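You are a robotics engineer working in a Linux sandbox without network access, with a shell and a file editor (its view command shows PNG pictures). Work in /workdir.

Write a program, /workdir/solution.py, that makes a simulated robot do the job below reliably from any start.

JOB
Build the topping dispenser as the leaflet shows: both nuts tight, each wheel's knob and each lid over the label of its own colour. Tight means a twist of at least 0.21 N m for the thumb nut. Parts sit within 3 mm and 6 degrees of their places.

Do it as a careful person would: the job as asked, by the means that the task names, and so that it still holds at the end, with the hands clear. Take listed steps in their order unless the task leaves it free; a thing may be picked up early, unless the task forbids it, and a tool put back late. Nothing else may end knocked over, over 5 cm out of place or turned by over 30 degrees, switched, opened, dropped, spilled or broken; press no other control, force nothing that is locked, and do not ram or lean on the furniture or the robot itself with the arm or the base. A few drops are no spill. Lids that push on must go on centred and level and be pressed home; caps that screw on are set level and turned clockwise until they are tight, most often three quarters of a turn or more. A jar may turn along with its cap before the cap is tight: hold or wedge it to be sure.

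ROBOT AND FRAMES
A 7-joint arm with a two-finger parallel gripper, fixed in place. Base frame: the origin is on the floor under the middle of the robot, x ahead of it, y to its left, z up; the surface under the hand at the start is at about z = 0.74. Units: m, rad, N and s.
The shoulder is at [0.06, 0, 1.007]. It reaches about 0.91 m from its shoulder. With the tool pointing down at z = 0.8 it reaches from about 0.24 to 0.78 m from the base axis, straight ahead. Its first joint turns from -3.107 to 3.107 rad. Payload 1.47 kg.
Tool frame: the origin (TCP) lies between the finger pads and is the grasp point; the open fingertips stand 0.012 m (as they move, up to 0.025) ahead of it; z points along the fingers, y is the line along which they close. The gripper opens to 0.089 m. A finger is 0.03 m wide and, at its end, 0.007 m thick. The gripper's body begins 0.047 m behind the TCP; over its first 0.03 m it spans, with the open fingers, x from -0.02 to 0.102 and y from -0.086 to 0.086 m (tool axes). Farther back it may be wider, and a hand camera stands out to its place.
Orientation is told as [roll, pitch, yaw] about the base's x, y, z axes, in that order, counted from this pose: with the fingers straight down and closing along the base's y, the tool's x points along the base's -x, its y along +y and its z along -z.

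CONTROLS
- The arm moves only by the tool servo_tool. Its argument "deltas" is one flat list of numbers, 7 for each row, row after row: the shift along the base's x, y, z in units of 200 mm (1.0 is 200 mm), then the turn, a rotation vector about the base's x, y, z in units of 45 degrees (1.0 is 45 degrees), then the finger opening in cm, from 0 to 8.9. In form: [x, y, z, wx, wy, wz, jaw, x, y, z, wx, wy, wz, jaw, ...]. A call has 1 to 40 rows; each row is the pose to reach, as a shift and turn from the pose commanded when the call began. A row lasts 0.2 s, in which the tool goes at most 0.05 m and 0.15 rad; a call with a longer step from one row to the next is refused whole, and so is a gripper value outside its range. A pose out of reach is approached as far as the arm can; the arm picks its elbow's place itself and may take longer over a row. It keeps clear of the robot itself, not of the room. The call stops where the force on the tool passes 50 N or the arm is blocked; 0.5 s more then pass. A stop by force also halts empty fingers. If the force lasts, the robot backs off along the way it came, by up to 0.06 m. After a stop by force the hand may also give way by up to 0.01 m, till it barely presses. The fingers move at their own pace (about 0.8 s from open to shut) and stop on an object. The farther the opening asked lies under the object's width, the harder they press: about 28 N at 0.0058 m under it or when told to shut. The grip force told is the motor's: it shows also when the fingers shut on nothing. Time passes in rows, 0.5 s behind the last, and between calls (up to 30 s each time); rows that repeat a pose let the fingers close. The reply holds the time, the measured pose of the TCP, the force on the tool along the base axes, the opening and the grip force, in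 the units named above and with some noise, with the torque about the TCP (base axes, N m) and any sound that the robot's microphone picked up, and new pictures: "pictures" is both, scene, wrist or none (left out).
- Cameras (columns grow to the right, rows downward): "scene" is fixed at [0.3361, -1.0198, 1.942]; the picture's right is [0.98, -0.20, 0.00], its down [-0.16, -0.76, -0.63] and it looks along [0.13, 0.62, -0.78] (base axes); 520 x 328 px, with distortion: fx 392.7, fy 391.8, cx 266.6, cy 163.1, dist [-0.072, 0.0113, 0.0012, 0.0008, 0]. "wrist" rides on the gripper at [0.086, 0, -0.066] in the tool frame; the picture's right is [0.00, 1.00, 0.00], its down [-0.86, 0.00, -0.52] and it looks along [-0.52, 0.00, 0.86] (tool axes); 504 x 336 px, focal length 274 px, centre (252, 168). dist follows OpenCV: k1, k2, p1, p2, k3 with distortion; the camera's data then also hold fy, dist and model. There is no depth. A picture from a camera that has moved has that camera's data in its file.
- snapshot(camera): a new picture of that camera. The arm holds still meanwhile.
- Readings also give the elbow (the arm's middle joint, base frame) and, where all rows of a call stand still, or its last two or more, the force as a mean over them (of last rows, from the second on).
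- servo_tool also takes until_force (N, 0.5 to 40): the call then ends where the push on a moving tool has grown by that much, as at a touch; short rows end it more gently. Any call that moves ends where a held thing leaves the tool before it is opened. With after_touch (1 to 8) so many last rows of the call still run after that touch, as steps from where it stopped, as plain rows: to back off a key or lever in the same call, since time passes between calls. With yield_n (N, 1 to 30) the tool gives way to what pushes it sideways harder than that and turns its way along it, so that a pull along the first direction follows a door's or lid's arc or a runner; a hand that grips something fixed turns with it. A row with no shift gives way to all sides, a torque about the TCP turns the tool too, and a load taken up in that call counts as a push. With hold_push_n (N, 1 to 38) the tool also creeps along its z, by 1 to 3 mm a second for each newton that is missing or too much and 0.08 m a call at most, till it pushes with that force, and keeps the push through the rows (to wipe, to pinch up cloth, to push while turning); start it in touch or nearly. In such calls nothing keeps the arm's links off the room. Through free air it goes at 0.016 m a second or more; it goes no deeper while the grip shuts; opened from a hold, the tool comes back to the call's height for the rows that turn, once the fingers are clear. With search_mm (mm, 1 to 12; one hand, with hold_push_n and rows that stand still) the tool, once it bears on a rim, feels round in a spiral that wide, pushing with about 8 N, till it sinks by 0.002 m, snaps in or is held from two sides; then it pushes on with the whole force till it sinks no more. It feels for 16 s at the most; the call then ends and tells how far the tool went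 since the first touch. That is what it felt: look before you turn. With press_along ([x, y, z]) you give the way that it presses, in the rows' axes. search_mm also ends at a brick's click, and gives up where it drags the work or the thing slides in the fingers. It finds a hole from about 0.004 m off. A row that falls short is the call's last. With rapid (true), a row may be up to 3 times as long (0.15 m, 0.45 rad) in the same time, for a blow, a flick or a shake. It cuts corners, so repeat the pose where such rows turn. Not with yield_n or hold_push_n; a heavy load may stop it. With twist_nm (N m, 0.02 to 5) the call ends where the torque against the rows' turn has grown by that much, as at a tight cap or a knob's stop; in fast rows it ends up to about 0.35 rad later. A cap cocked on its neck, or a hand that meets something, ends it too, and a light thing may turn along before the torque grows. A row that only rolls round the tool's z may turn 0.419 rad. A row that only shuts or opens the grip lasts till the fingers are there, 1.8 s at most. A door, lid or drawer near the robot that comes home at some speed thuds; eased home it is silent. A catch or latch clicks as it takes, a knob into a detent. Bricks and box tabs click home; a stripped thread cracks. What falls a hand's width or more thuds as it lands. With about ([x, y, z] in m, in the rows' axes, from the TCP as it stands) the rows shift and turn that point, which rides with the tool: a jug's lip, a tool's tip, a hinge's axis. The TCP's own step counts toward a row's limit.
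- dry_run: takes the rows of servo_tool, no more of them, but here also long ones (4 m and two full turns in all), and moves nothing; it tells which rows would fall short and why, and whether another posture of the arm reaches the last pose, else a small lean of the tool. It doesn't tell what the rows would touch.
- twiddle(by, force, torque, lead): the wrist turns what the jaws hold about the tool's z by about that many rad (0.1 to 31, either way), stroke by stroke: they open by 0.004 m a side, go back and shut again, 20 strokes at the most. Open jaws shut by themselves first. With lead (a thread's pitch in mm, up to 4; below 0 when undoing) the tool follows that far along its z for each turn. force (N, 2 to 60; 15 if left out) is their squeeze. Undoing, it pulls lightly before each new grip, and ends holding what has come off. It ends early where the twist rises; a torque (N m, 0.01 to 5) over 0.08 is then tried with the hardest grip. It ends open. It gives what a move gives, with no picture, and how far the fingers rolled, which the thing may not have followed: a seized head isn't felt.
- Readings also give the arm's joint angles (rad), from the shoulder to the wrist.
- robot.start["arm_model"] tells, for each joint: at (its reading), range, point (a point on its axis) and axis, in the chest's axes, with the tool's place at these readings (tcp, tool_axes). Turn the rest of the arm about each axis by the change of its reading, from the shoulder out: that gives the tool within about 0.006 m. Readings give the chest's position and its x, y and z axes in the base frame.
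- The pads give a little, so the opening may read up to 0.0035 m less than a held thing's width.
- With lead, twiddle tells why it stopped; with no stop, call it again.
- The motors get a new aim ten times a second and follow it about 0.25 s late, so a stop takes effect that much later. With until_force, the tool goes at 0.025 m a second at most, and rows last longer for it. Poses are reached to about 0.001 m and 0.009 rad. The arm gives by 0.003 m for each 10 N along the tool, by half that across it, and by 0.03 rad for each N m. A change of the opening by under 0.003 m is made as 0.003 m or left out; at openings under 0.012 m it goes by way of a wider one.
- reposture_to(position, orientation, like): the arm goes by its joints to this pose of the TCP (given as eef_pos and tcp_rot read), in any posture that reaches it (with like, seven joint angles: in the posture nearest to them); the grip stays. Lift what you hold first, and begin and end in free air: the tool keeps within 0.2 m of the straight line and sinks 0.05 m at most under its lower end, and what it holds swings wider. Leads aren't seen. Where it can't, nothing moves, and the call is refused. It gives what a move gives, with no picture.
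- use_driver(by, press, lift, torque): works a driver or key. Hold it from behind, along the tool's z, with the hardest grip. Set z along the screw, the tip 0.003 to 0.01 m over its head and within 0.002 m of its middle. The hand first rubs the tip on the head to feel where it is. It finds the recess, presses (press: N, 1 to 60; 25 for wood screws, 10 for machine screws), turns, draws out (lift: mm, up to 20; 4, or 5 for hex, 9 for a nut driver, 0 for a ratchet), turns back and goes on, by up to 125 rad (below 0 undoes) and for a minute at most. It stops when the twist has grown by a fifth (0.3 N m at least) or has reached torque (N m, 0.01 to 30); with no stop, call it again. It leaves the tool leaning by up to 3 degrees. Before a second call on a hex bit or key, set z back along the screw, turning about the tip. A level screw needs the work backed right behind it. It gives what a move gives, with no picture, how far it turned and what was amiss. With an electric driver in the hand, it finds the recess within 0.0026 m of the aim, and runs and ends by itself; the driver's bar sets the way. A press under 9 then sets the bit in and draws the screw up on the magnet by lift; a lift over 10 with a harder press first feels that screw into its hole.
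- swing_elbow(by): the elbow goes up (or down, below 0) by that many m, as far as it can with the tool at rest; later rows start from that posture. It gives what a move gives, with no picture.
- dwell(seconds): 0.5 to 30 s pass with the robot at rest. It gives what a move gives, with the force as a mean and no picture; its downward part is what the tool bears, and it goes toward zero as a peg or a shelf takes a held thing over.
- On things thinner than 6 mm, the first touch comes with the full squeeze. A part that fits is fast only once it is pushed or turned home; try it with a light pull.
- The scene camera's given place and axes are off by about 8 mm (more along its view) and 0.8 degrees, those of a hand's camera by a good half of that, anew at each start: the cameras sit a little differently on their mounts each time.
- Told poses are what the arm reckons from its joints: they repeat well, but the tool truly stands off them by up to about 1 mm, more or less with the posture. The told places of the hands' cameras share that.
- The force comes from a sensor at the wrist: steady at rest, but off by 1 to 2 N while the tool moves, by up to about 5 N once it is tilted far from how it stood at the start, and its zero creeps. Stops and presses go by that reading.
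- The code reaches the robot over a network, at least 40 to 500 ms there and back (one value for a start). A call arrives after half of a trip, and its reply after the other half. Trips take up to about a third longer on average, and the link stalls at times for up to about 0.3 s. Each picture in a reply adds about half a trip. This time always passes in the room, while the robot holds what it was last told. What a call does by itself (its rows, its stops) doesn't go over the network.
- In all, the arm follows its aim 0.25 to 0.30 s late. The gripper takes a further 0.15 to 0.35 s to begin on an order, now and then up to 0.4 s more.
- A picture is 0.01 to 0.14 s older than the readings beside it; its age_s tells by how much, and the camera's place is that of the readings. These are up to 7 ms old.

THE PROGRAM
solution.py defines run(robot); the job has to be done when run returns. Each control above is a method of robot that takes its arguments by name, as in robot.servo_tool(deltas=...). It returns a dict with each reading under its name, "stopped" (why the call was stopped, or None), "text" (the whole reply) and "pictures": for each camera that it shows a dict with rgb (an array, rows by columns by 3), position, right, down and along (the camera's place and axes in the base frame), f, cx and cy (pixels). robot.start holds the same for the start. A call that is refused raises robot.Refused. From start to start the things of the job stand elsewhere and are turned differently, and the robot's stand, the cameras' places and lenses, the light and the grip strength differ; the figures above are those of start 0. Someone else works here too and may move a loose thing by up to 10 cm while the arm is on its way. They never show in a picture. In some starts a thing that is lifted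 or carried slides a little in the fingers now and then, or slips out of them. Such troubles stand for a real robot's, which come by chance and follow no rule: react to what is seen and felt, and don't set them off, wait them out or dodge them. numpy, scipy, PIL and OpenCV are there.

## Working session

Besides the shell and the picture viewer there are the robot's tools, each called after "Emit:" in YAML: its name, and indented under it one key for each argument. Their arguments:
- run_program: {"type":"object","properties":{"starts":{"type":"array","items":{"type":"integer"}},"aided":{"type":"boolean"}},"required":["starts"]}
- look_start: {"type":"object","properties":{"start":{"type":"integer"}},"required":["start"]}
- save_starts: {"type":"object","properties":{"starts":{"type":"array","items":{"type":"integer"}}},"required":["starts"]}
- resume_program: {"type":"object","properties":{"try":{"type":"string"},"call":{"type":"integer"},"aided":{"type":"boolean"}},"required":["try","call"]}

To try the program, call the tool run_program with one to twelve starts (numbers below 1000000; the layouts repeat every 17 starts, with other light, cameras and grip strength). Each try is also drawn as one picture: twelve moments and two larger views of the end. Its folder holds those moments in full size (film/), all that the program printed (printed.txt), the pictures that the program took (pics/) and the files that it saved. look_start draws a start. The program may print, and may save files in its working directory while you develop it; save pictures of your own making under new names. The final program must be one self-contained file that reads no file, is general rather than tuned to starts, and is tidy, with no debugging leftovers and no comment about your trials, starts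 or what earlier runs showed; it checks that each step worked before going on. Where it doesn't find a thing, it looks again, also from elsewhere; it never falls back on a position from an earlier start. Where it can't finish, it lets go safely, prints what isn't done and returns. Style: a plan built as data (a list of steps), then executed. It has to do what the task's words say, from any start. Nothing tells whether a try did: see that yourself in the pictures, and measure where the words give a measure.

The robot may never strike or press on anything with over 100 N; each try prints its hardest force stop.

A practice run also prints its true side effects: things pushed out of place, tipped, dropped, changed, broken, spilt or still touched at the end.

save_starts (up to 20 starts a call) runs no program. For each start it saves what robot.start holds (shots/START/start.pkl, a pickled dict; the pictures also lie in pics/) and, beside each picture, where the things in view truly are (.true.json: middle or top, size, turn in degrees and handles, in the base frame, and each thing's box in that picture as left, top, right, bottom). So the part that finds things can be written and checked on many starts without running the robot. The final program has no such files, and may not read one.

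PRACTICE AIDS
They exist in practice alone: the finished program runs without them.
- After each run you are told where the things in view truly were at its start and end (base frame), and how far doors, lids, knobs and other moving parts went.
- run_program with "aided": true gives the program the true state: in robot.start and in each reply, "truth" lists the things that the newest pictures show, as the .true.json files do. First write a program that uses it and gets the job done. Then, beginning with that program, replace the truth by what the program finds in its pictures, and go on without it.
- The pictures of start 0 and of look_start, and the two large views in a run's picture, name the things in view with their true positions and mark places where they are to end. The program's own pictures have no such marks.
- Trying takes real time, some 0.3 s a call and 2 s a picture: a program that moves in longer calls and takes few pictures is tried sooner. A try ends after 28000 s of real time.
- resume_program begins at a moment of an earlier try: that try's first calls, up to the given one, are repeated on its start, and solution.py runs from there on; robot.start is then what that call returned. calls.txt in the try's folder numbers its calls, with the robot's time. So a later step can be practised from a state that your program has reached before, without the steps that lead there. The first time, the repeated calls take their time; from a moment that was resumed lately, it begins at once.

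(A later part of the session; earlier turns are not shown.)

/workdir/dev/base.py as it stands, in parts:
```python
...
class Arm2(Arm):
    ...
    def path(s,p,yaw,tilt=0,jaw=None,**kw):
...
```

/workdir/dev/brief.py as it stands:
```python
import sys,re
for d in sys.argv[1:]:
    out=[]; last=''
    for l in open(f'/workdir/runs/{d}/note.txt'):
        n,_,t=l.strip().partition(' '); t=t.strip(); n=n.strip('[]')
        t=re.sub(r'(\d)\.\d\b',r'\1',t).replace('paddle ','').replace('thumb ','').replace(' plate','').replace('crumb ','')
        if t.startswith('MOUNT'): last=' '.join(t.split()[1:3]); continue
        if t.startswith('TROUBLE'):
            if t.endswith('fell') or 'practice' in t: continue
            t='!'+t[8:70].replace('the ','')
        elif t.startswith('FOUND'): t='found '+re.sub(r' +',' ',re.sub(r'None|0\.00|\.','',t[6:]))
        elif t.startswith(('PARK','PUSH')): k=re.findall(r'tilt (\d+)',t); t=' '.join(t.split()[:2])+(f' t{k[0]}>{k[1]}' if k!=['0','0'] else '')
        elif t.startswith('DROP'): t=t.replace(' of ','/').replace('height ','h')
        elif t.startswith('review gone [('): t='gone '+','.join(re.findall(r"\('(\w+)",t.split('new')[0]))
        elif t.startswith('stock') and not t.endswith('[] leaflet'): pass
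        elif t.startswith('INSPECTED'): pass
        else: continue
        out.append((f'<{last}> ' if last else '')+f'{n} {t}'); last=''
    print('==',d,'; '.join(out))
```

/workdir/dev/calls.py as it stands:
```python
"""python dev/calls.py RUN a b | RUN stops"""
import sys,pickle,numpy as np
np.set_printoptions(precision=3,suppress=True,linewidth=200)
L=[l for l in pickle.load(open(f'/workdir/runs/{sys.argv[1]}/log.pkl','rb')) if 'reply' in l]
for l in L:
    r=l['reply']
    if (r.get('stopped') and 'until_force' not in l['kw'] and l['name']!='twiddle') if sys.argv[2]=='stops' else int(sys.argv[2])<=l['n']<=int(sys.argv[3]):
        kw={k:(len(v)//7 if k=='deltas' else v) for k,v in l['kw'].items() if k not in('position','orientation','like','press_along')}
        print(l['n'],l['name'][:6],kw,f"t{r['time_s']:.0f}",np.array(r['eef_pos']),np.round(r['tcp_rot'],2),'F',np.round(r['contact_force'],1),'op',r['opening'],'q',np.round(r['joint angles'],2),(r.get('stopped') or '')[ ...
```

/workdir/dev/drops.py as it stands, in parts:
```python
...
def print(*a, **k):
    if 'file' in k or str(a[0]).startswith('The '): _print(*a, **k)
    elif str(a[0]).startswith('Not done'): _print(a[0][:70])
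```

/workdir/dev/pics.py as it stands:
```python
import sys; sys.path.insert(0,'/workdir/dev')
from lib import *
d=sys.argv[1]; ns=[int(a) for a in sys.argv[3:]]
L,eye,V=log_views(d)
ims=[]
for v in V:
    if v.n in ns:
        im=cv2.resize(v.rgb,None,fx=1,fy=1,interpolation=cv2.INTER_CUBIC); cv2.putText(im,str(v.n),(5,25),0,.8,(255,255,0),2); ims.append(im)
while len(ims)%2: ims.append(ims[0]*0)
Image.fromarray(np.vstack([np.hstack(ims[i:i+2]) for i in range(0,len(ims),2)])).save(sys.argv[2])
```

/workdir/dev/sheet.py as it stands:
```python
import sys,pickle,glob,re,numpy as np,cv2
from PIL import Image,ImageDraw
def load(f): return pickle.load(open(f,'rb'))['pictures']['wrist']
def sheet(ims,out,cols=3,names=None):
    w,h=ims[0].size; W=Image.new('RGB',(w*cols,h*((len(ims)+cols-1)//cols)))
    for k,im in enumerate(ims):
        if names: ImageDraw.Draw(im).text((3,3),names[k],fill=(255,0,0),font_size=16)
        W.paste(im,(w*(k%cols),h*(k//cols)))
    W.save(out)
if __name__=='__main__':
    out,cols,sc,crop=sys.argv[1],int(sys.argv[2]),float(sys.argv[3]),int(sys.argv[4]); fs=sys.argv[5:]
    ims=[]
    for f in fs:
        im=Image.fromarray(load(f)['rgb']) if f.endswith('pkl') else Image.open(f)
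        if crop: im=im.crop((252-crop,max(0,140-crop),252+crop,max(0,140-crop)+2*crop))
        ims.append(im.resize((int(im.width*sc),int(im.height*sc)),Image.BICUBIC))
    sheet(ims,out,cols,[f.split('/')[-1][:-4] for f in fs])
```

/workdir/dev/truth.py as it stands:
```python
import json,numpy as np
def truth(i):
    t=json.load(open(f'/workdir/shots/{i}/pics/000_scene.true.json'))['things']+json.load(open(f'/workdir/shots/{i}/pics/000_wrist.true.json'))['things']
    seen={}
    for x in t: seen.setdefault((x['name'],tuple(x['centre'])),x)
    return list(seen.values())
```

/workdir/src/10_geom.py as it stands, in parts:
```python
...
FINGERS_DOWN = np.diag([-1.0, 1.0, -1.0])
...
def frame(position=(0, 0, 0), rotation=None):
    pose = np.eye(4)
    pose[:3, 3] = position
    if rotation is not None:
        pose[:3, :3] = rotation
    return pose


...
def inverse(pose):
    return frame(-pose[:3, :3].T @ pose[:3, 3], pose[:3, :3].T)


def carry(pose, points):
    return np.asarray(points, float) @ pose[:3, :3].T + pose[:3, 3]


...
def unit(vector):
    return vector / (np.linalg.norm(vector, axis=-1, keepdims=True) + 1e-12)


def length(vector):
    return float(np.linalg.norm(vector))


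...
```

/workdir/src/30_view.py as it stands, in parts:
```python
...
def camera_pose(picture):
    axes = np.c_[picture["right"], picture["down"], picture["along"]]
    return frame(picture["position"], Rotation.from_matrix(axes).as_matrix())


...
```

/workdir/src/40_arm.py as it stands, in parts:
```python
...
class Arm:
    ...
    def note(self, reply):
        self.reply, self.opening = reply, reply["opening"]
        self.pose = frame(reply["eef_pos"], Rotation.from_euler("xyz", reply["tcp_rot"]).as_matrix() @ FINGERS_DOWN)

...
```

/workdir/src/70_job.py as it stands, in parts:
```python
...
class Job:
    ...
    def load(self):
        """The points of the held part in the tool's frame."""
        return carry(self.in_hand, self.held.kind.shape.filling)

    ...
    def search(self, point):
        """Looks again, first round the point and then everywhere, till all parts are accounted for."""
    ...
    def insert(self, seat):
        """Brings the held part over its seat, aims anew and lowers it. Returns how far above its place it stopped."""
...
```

```bash
cd /workdir; python dev/brief.py 017_start129 017_start120 017_start123 017_start127 017_start133 017_start134 017_start136 | cut -c1-900; awk '/MOUNT chute/{p=1} p' runs/017_start129/note.txt | grep -v "straighten\|weigh" | cut -c1-175 | head -50
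```

```text
== 017_start129 <grate 0> 81 PARK lid; <chute -80> 151 !chute is not where it was; 180 found chute [670 -12 770] t0; <chute -80> 186 !part slipped out of fingers; 215 found chute [ 556 -173 818] t83; <chute -80> 215 PARK chute t83>0; 218 !chute is not where it was; 247 found chute [ 558 -172 822] t82; <chute -80> 247 PARK chute t82>0; 250 !chute could not be reached: hand met something; 287 found chute [ 460 -279 823] t87; <chute -80> 287 PARK chute t87>0; 293 !chute is stuck; 322 found chute [ 443 -292 822] t92; <chute -80> 322 !there is no way to take chute
== 017_start120 <grate 0> 62 PUSH grate; 98 found grate [ 680 -331 749] t0; <chute -80> 177 !chute could not be reached: hand met something; 206 found chute [510 393 765] t89; <chute 0> 221 PARK chute; 227 !part slipped out of fingers; 256 found chute [684 -31 765] t90; <chute 0> 256 PARK chute t89>0; <chute 80> 284 PARK chute t89>89; 320 found chute [ 562 -284 765] t90; 320 PARK chute t89>0; <wheel 0> 364 PARK wheel; <lid -80> 454 PARK lid; <lid 80> 531 INSPECTED t 1563
== 017_start123 <tray 0> 59 !tray has slid too far in fingers; 94 found tray [ 384 -693 747] t0; <grate 0> 128 PARK wheel; <nut 148> 177 PARK nut; <wheel 0> 272 PARK wheel; <lid 80> 430 INSPECTED t 1301
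== 017_start127 <tray 0> 51 !tray was not between fingers; 80 found tray [ 601 -448 748] t0; <chute 80> 201 PARK chute; <lid 80> 389 INSPECTED t 1210
== 017_start133 <grate 0> 84 PARK lid; <nut 148> 134 !nut could not be reached: hand met something; 163 found nut [773 33 749] t0; <hopper 0> 294 PARK hopper; <hopper 80> 320 PARK hopper; <lid 80> 380 PARK lid; 424 INSPECTED t 1222
== 017_start134 <hopper 0> 256 !part slipped out of fingers; 285 found hopper [656 -69 773] t90; <hopper 0> 285 PARK hopper; <hopper 80> 311 PARK hopper t89>89; 348 found hopper [ 525 -297 772] t90; 348 PARK hopper t89>0; 363 !part slipped out of fingers; 392 found hopper [ 509 -359 789] t0; <lid 80> 474 INSPECTED t 1414
== 017_start136 <chute 0> 160 !part slipped out of fingers; 189 found chute [462 327 768] t94; <chute 80> 205 PARK hopper; 207 !hopper is not where it was; 236 found hopper [526 356 789] t0; <chute 80> 236 PARK hopper; 246 PARK chute t86>0; <wheel -80> 274 PARK wheel; <lid -80> 378 PARK lid; <lid 0> 404 PARK lid; 420 !part slipped out of fingers; 449 found lid 0 [594 126 753] t0; <lid 0> 449 PARK lid; 466 !part slipped out of fingers; 495 found lid 0 [590 137 753] t0; <lid 0> 495 PARK lid; <lid 80> 555 INSPECTED t 1591
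[149] MOUNT chute -80 t 660.2
[149]  pick chute (584.7,4.7,740.3) yaw 63.2 tilt 0.0 cost 0.0 w 0.052000000000000005 polar [ 0.009  0.525  0.799  0.476 -0.    -0.   ]
[151]   fit chute [-0.1  0.5  0. ] [-0.  -0.  -0.1] 0.03 | in stand (-222.1,-91.5,-0.0) yaw -164.4 tilt 0.0
[151] TROUBLE the chute is not where it was
[151]  RECOVER None (584.1,4.3,868.8) yaw -26.9 tilt 0.2 0.0612
[154]  SEARCH [0.585 0.005 0.77 ]
[172]   review gone [] new [] missing ['chute']
[180]   FOUND chute None 0.00 [670. -12. 770.] t0
[180] MOUNT chute -80 t 737.5
[180]  pick chute (508.3,61.8,740.3) yaw 172.1 tilt 0.0 cost 0.0 w 0.058 polar [ 0.137  0.453  0.796  0.274 -0.     0.   ]
[182]   fit chute [ 0.   0.4 -0. ] [ 0.  -0.  -0.1] 0.84 | in stand (-212.6,-185.7,-0.0) yaw -55.4 tilt 0.0
[183]   feel short -0.1 [-0.  -0.4  0.1] [ 0.  -0.1  0.2] contact_force: [0.0, -0.1, -0.3]
[185]   picked 0.058 [0.487, 0.14, -0.354, 2.279, 0.073, 0.733, 0.225]
[186]   !! servo_tool 762.1 [0.5068, 0.0582, 0.8407] contact_force: [0.5, -0.3, -0.2] | heard: thud, thud | stopped in row 1: the held thing left the tool; the commanded pose 
[186] TROUBLE the part slipped out of the fingers
[186]  RECOVER chute (506.8,58.2,840.7) yaw -6.1 tilt 0.0 0.0481
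[186] TROUBLE the chute fell
[189]  SEARCH [0.507 0.058 0.815]
[207]   review gone [] new [] missing ['chute']
[215]   FOUND chute None 0.00 [ 556. -173.  818.] t83
[215] MOUNT chute -80 t 849.3
[215]  PARK chute (535.8,-194.9,815.0) yaw -116.1 tilt 83.4 to (660.0,-269.5,740.3) yaw -120.0 tilt 0.0
[215]  pick chute (535.8,-194.9,815.0) yaw -116.1 tilt 83.4 cost 0.0 w 0.058 polar [-0.29   0.536  0.834 -1.136 -0.388  0.218]
[218]   fit chute [0. 0. 0.] [0. 0. 0.] 0.0 | in stand (-42.2,7.8,74.7) yaw 16.4 tilt 83.4
[218] TROUBLE the chute is not where it was
[218]  RECOVER None (586.0,-143.8,902.7) yaw 48.6 tilt 25.6 0.0668
[221]  SEARCH [ 0.556 -0.173  0.818]
[239]   review gone [] new [] missing ['chute']
[247]   FOUND chute None 0.00 [ 558. -172.  822.] t82
[247] MOUNT chute -80 t 955.0
[247]  PARK chute (537.5,-193.5,818.3) yaw -131.0 tilt 82.0 to (600.0,-329.5,740.3) yaw -120.0 tilt 0.0
[247]  pick chute (537.5,-193.5,818.3) yaw -131.0 tilt 82.0 cost 0.0 w 0.058 polar [-0.285  0.538  0.836 -1.115 -0.499  0.249]
[249]   fit chute [-0.1  0.4  0.9] [-0.9  0.  -0.1] 0.41 | in stand (-45.2,8.5,78.0) yaw 0.5 tilt 82.0
[250]   feel short 3.3 [-1.   0.1 -3.2] [-0.1  0.3 -0. ] contact_force: [0.1, 0.0, 0.4] | stopped in row 15: the force on the tool changed by as much as was asked; the command
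[250] TROUBLE the chute could not be reached: the hand met something
[250]  RECOVER None (578.5,-151.1,838.9) yaw 46.7 tilt 31.7 0.0668
[253]  SEARCH [ 0.559 -0.172  0.822]
[271]   review gone [] new [] missing ['chute']
[287]   FOUND chute None 0.00 [ 460. -279.  823.] t87
[287] MOUNT chute -80 t 1090.6
[287]  PARK chute (480.6,-257.2,821.4) yaw 64.9 tilt 87.0 to (260.0,-529.5,740.3) yaw -140.0 tilt 0.0
[287]  pick chute (480.6,-257.2,821.4) yaw 64.9 tilt 87.0 cost 0.0 w 0.058 polar [-0.665  0.485  0.837  1.639  0.504 -0.051]
[289]   fit chute [-0.1  0.1  1.9] [-1.2  0.  -0.1] 0.68 | in stand (42.9,9.0,81.1) yaw -163.9 tilt 87.0
[290]   feel short 0.3 [ 0.1  0.4 -0.4] [-0.   0.1 -0. ] contact_force: [-0.3, -0.4, 1.4]
[292]   feel short 44.2 [12.1  3.6 42.5] [-0.3 -0.   0.4] contact_force: [-7.4, 4.5, 2.7] | stopped in row 4: the force on the tool changed by as much as was asked; the comman
[293] TROUBLE the chute is stuck
[293]  RECOVER None (436.1,-298.5,837.2) yaw -133.2 tilt 29.0 0.0671
[296]  SEARCH [ 0.455 -0.279  0.824]
[314]   review gone [] new [] missing ['chute']
[322]   FOUND chute None 0.00 [ 443. -292.  822.] t92
```

View /workdir/runs/017_start129/film.png

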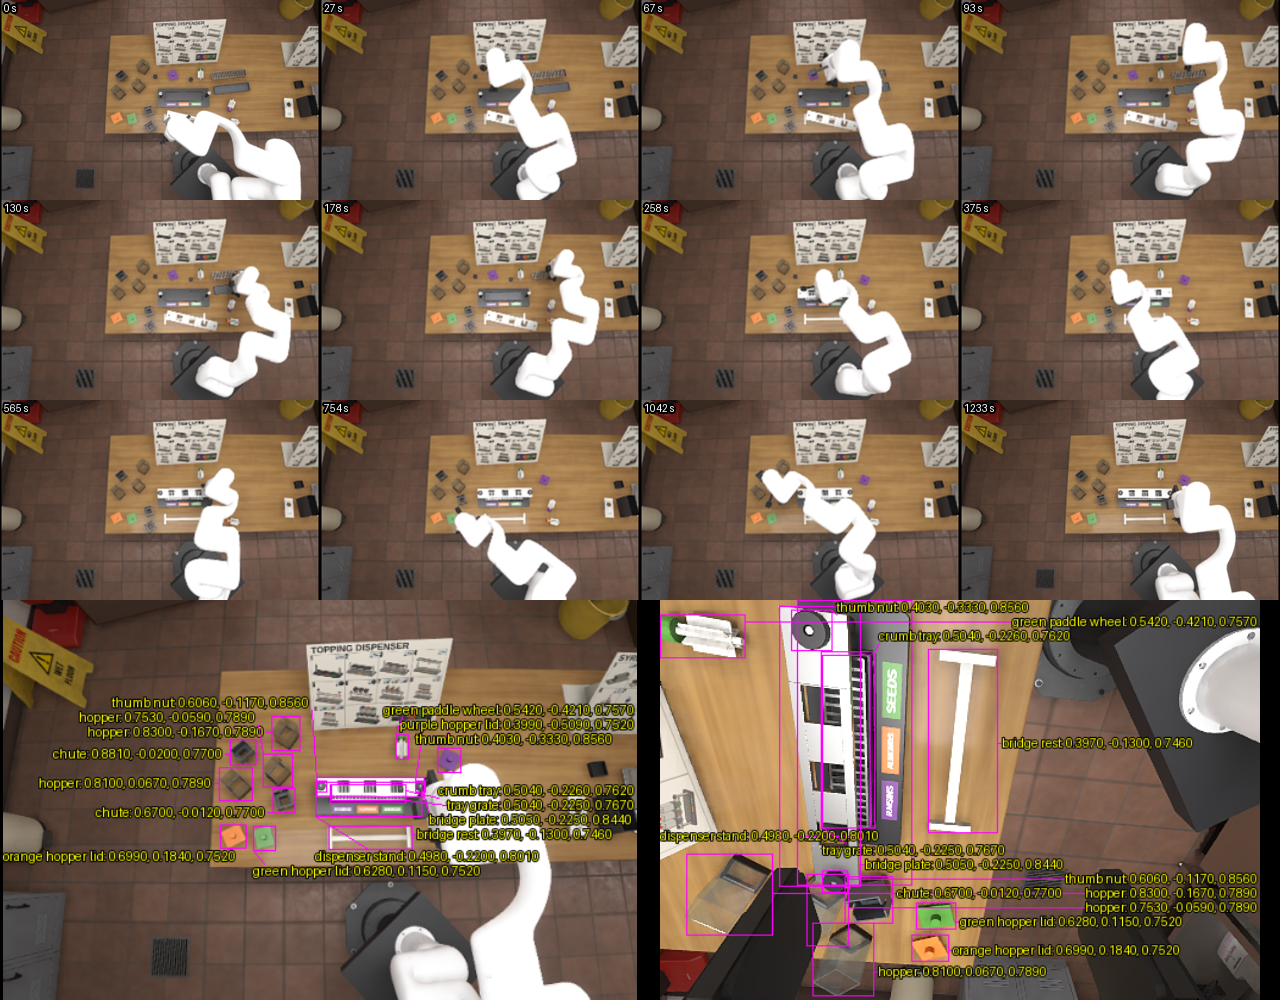

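```bash
cd /workdir; cat > dev/slips.py <<'EOF'
import sys,re,glob,numpy as np
for f in sorted(glob.glob('/workdir/runs/*/note.txt')):
    N=open(f).read().splitlines()
    if any('DROP' in l for l in N) or f<'/workdir/runs/'+sys.argv[1]: continue
    for i,l in enumerate(N):
        if 'left the tool' in l and '!!' in l:
            p=np.array(eval(re.search(r'\[[-\d., ]+,[-\d., ]+\]',l).group()))*1000
            pk=[x for x in N[:i] if ' pick ' in x][-1]; z=float(pk.split('polar')[1].strip(' []').split()[2])*1000; o=np.array(eval(re.search(r'\(.*?\)',pk).group()))
            fo=[x for x in N[i:] if 'FOUND' in x][:1]; r=''
            if fo: q=np.array([float(v) for v in re.search(r'\[([^\]]*)\] t',fo[0]).group(1).split()]); r=f'rolled {np.linalg.norm(q[:2]-p[:2]):.0f} {fo[0].split()[-1]}'
            print(f.split('/')[3],pk.split('pick ')[1].split(' (')[0],f'height {p[2]-z:.0f} from pick {np.linalg.norm(o[:2]-p[:2]):.0f}',r)
EOF
python dev/slips.py 010; for a in "120 172 177" "123 49 66" "127 46 51" "133 130 134"; do set -- $a; echo == $1; awk -F'[][]' -v a=$2 -v b=$3 '$2>=a && $2<=b' runs/017_start$1/note.txt | grep -v "straighten\|stock\|MOUNT" | cut -c1-150; done
```

```text
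010_start15 hopper height 271 from pick 23 
012_start15 grate height 112 from pick 344 rolled 90 t20
014_start104 chute height 125 from pick 94 rolled 77 t59
017_start129 chute height 45 from pick 4 rolled 236 t83
017_start136 lid height 242 from pick 232 rolled 18 t0
017_start136 lid height 258 from pick 159 rolled 37 t0
== 120
[174]   disp [0.3 0.1 0. ] [ 0. -0. -0.] 0.81
[174]   CONFIRMED thumb nut [ 0.3  0.8 -0.3] [  0.6  -1.1 105.1]
[174]  pick chute (484.7,396.0,739.9) yaw 10.9 tilt 0.0 cost 0.0 w 0.052000000000000005 polar [ 0.75   0.581  0.798 -1.011  0.     0.   ]
[176]   fit chute [ 0.3  0.3 -0. ] [-0.   0.  -0.1] 0.81 | in stand (-419.7,15.4,0.0) yaw 96.6 tilt 0.0
[177]   feel short 15.2 [  0.3   0.1 -15.2] [-0.1  0.1  0.3] contact_force: [-0.1, 0.3, 0.3] | stopped in row 15: the force on the tool changed by as 
[177] TROUBLE the chute could not be reached: the hand met something
[177]  RECOVER None (485.0,396.7,813.4) yaw 100.6 tilt 0.2 0.0608
== 123
[49]  pick crumb tray (396.1,-633.7,739.4) yaw 84.7 tilt 0.0 cost 0.5 w 0.058 polar [-1.064  0.696  0.768  0.6    0.     0.   ]
[53]   fit crumb tray [-0.3 -0.3 -0. ] [ 0.  -0.   0.1] 0.87 | in stand (313.4,-35.5,0.0) yaw 177.6 tilt 0.0
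[54]   feel short 0.3 [ 0.3 -0.1 -0.3] [-0.   0.1  0.2] contact_force: [0.0, 0.0, 0.1]
[56]   picked 0.058 [-0.695, 1.161, -0.834, 0.92, 0.777, 1.321, 0.318]
[59]   grip crumb tray [-7.1 -0.6  1.5] [ 0.1 24.7  0.3] True
[59]   disp [-0.3  0.3  0. ] [-0.  0. -0.] 0.87
[59] TROUBLE the crumb tray has slid too far in the fingers
[59]  RECOVER crumb tray (456.6,-298.3,814.1) yaw -92.9 tilt 0.5 0.058
[61]   grip crumb tray [-0.  -0.1  0.2] [0.  0.2 0.1] True
[63]   grip crumb tray [ 0.  -0.  -0.1] [-0.1 -0.2 -0. ] True
[64]   feel short 0.1 [-0.3  0.3 -0.1] [ 0.1 -0.2 -0.1] contact_force: [-0.1, -0.1, -0.7]
[66]   lowered (386.7,-634.3,789.1) yaw 86.8 tilt 24.8
== 127
[49]   fit crumb tray [-0.5 -1.2 -0. ] [ 0.  -0.   0.1] 0.77 | in stand (441.5,74.6,-0.0) yaw 179.6 tilt 0.0
[50]   feel short 0.2 [-0.   0.4 -0.2] [ 0.1 -0.3 -0.1] contact_force: [0.0, 0.2, -0.1]
[51] TROUBLE the crumb tray was not between the fingers
[51]  RECOVER None (555.0,-419.9,769.5) yaw -91.2 tilt 0.3 0.0479
== 133
[131]   disp [ 0.5 -0.6  0. ] [-0.  0.  0.] 0.78
[131]   CONFIRMED thumb nut [-0.2 -0.5 -1.1] [  1.3   0.1 120. ]
[131]  pick thumb nut (772.4,33.3,740.7) yaw 0.0 tilt 0.0 cost 0.0 w 0.03 polar [ 0.047  0.713  0.768 -1.001 -0.     0.   ]
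[133]   fit thumb nut [ 0.3 -0.1  0. ] [ 0. -0. -0.] 0.76 | in stand (-118.5,173.7,0.0) yaw 100.8 tilt 0.0
[134]   feel short 22.9 [  0.3  -0.1 -22.9] [ 0.1  0.1 -0.1] contact_force: [0.2, 0.3, 0.4] | stopped in row 12: the force on the tool changed by as m
[134] TROUBLE the thumb nut could not be reached: the hand met something
[134]  RECOVER None (772.8,33.5,791.3) yaw 60.1 tilt 0.1 0.0389
```

```bash
cd /workdir && cat > dev/slips.py <<'EOF'
import sys,re,glob,numpy as np
for f in sorted(glob.glob('/workdir/runs/*/note.txt')):
    N=open(f).read().splitlines()
    if f<'/workdir/runs/'+sys.argv[1]: continue
    for i,l in enumerate(N):
        if 'TROUBLE the part slipped out' in l and i+1<len(N) and 'RECOVER' in N[i+1]:
            p=np.array(eval(re.search(r'\(.*?\)',N[i+1]).group()))
            pk=[x for x in N[:i] if ' pick ' in x][-1]; z=float(pk.split('polar')[1].strip(' []').split()[2])*1000; o=np.array(eval(re.search(r'\(.*?\)',pk).group()))
            fo=[x for x in N[i:] if 'FOUND' in x][:1]; r=''
            if fo: q=np.array([float(v) for v in re.search(r'\[([^\]]*)\] t',fo[0]).group(1).split()]); r=f'rolled {np.linalg.norm(q[:2]-p[:2]):.0f} {fo[0].split()[-1]}'
            print(f.split('/')[3],pk.split('pick ')[1].split(' (')[0],f'fell {p[2]-z:.0f}',r)
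EOF
python dev/slips.py 010; python dev/calls.py 017_start133 133 134 | cut -c1-330; python dev/calls.py 017_start123 56 58 | cut -c1-200;  python dev/pics.py 017_start133 /tmp/a.png 133; python dev/pics.py 017_start123 /tmp/b.png 59; python -c "
from PIL import Image
a,b=Image.open('/tmp/a.png'),Image.open('/tmp/b.png'); c=Image.new('RGB',(1008,336)); c.paste(a.crop((0,0,504,336))); c.paste(b.crop((0,0,504,336)),(504,0)); c.save('/tmp/p.png'); print(a.size)"; grep -A3 "163\] MOUNT" runs/017_start133/note.txt | cut -c1-170
```

```text
012_start1 grate fell 45 rolled 50 t20
012_start15 grate fell 112 rolled 90 t20
013_start14 grate fell 45 rolled 70 t0
013_start14 thumb nut fell 45 rolled 94 t179
013_start14 paddle wheel fell 70 rolled 63 t12
013_start15 crumb tray fell 46 rolled 6 t0
013_start15 grate fell 140 rolled 72 t17
013_start7 thumb nut fell 45 rolled 47 t179
014_start102 paddle wheel fell 55 rolled 50 t0
014_start102 hopper fell 51 rolled 13 t0
014_start104 chute fell 125 rolled 77 t59
014_start110 chute fell 45 rolled 5 t0
014_start110 paddle wheel fell 45 rolled 74 t0
017_start120 chute fell 45 rolled 166 t90
017_start129 chute fell 45 rolled 236 t83
017_start134 hopper fell 89 rolled 88 t90
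017_start134 hopper fell 45 rolled 4 t0
017_start136 chute fell 125 rolled 126 t94
017_start136 lid fell 242 rolled 18 t0
017_start136 lid fell 258 rolled 37 t0
133 servo_ {'deltas': 1, 'pictures': 'wrist'} t452 [0.773 0.033 0.839] [ 0.    0.   -2.09] F [0.1 0.  0.4] op 0.0389 q [-0.02  1.12  0.17  0.7  -0.15  1.34 -0.96] 
134 servo_ {'deltas': 15, 'until_force': 6} t455 [0.773 0.034 0.791] [-0.    0.   -2.09] F [0.2 0.3 0.4] op 0.0389 q [-0.02  1.16  0.16  0.75 -0.16  1.24 -0.95] stopped in row 12: the force on the tool changed by as much as was asked; the commanded pose now lies on the r
56 servo_ {'deltas': 2} t121 [ 0.398 -0.61   0.814] [ 0.   -0.    1.48] F [ 0.7 -0.1 -0.9] op 0.058 q [-0.7   1.16 -0.83  0.92  0.78  1.32  0.32] 
57 servo_ {'deltas': 4} t123 [ 0.392 -0.583  0.892] [-0.   -0.    1.44] F [ 0.4 -0.8 -0.7] op 0.058 q [-0.58  0.99 -0.92  1.06  0.74  1.4   0.33] 
58 servo_ {'deltas': 17, 'until_force': 5} t142 [ 0.457 -0.298  0.814] [0.   0.01 1.52] F [-0.2  1.3  1. ] op 0.058 q [ 0.38  0.62 -1.09  2.09  0.72  0.88  0.49] 
(1008, 336)
[163] MOUNT thumb nut 148 t 514.1
[163]  pick thumb nut (772.5,33.2,740.7) yaw -94.8 tilt 0.0 cost 0.0 w 0.03 polar [ 0.047  0.713  0.768  0.915 -0.    -0.   ]
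[166]   fit thumb nut [ 0.2  0.5 -0. ] [ 0. -0. -0.] 0.77 | in stand (-118.3,174.0,0.0) yaw 6.1 tilt 0.0
[167]   feel short 0.0 [-0.3  0.1 -0. ] [-0.   0.1  0.1] contact_force: [0.0, 0.0, 0.3]
```

View /tmp/p.png

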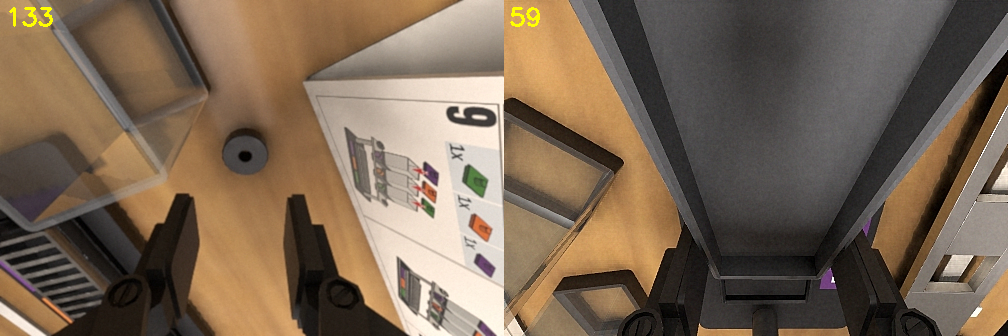

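```bash
cd /workdir && cat > /tmp/t.py <<'EOF'
import sys,os; sys.path.insert(0,'/workdir/dev')
from lib import *
R=[]
for f in glob.glob('/workdir/shots/*/start.pkl'):
    s=pickle.load(open(f,'rb')); p=s['pictures']['scene']
    tool=frame(s['eef_pos'],Rotation.from_euler('xyz',s['tcp_rot']).as_matrix()@FINGERS_DOWN); cam=camera_pose(p)
    d=cam[:3,3]-tool[:3,3]; R.append((length(d)/p['f'],f,p,tool,cam,unit(d)@tool[:3,:3]))
ims=[]
for _,f,p,tool,cam,d in sorted(R,key=lambda r:r[0])[:8]:
    K=np.array([[p['f'],0,p['cx']],[0,p.get('fy',p['f']),p['cy']],[0,0,1]])
    pr=lambda P:cv2.projectPoints(carry(inverse(cam)@tool,P).reshape(-1,3),np.zeros(3),np.zeros(3),K,np.array(p.get('dist',[0]*5),float))[0][:,0]
    c=pr([(0.02,0,-.06)])[0]; r=.15*p['f']/length(cam[:3,3]-tool[:3,3])
    ims.append(np.array(Image.fromarray(p['rgb']).crop((c[0]-r,c[1]-r,c[0]+r,c[1]+r)).resize((300,300),Image.LANCZOS))); print(f.split('/')[3],d.round(2))
Image.fromarray(np.vstack([np.hstack(ims[:4]),np.hstack(ims[4:])])).save('/tmp/p.png')
EOF
python /tmp/t.py; sed -n '/def fingertip/,$p' src/25_parts.py
```

```text
9 [ 0.33  0.12 -0.94]
13 [ 0.04  0.34 -0.94]
7 [ 0.33  0.72 -0.61]
12 [ 0.17  0.16 -0.97]
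16 [ 0.17 -0.13 -0.98]
10 [ 0.04  0.3  -0.95]
15 [ 0.13  0.04 -0.99]
2 [ 0.22 -0.07 -0.97]
def fingertip(opening):
    """How far the fingertips stand ahead of the TCP; they swing on links as they close."""
    return (np.sqrt(55 ** 2 - (opening / MM / 2 - 9) ** 2) - 30) * MM


def finger_shape(opening):
    shape, half, tip = Shape(margin=1.5), opening / MM / 2, fingertip(opening) / MM
    for side in (-1, 1):
        shape.block(30, 7, tip - 25, tip, y=side * (half + 3.5)).block(30, 13, tip - 50, tip - 22, y=side * (half + 6.5))
        shape.block(32, 36, -70, tip - 46, y=side * (half + 14))
    return shape
```

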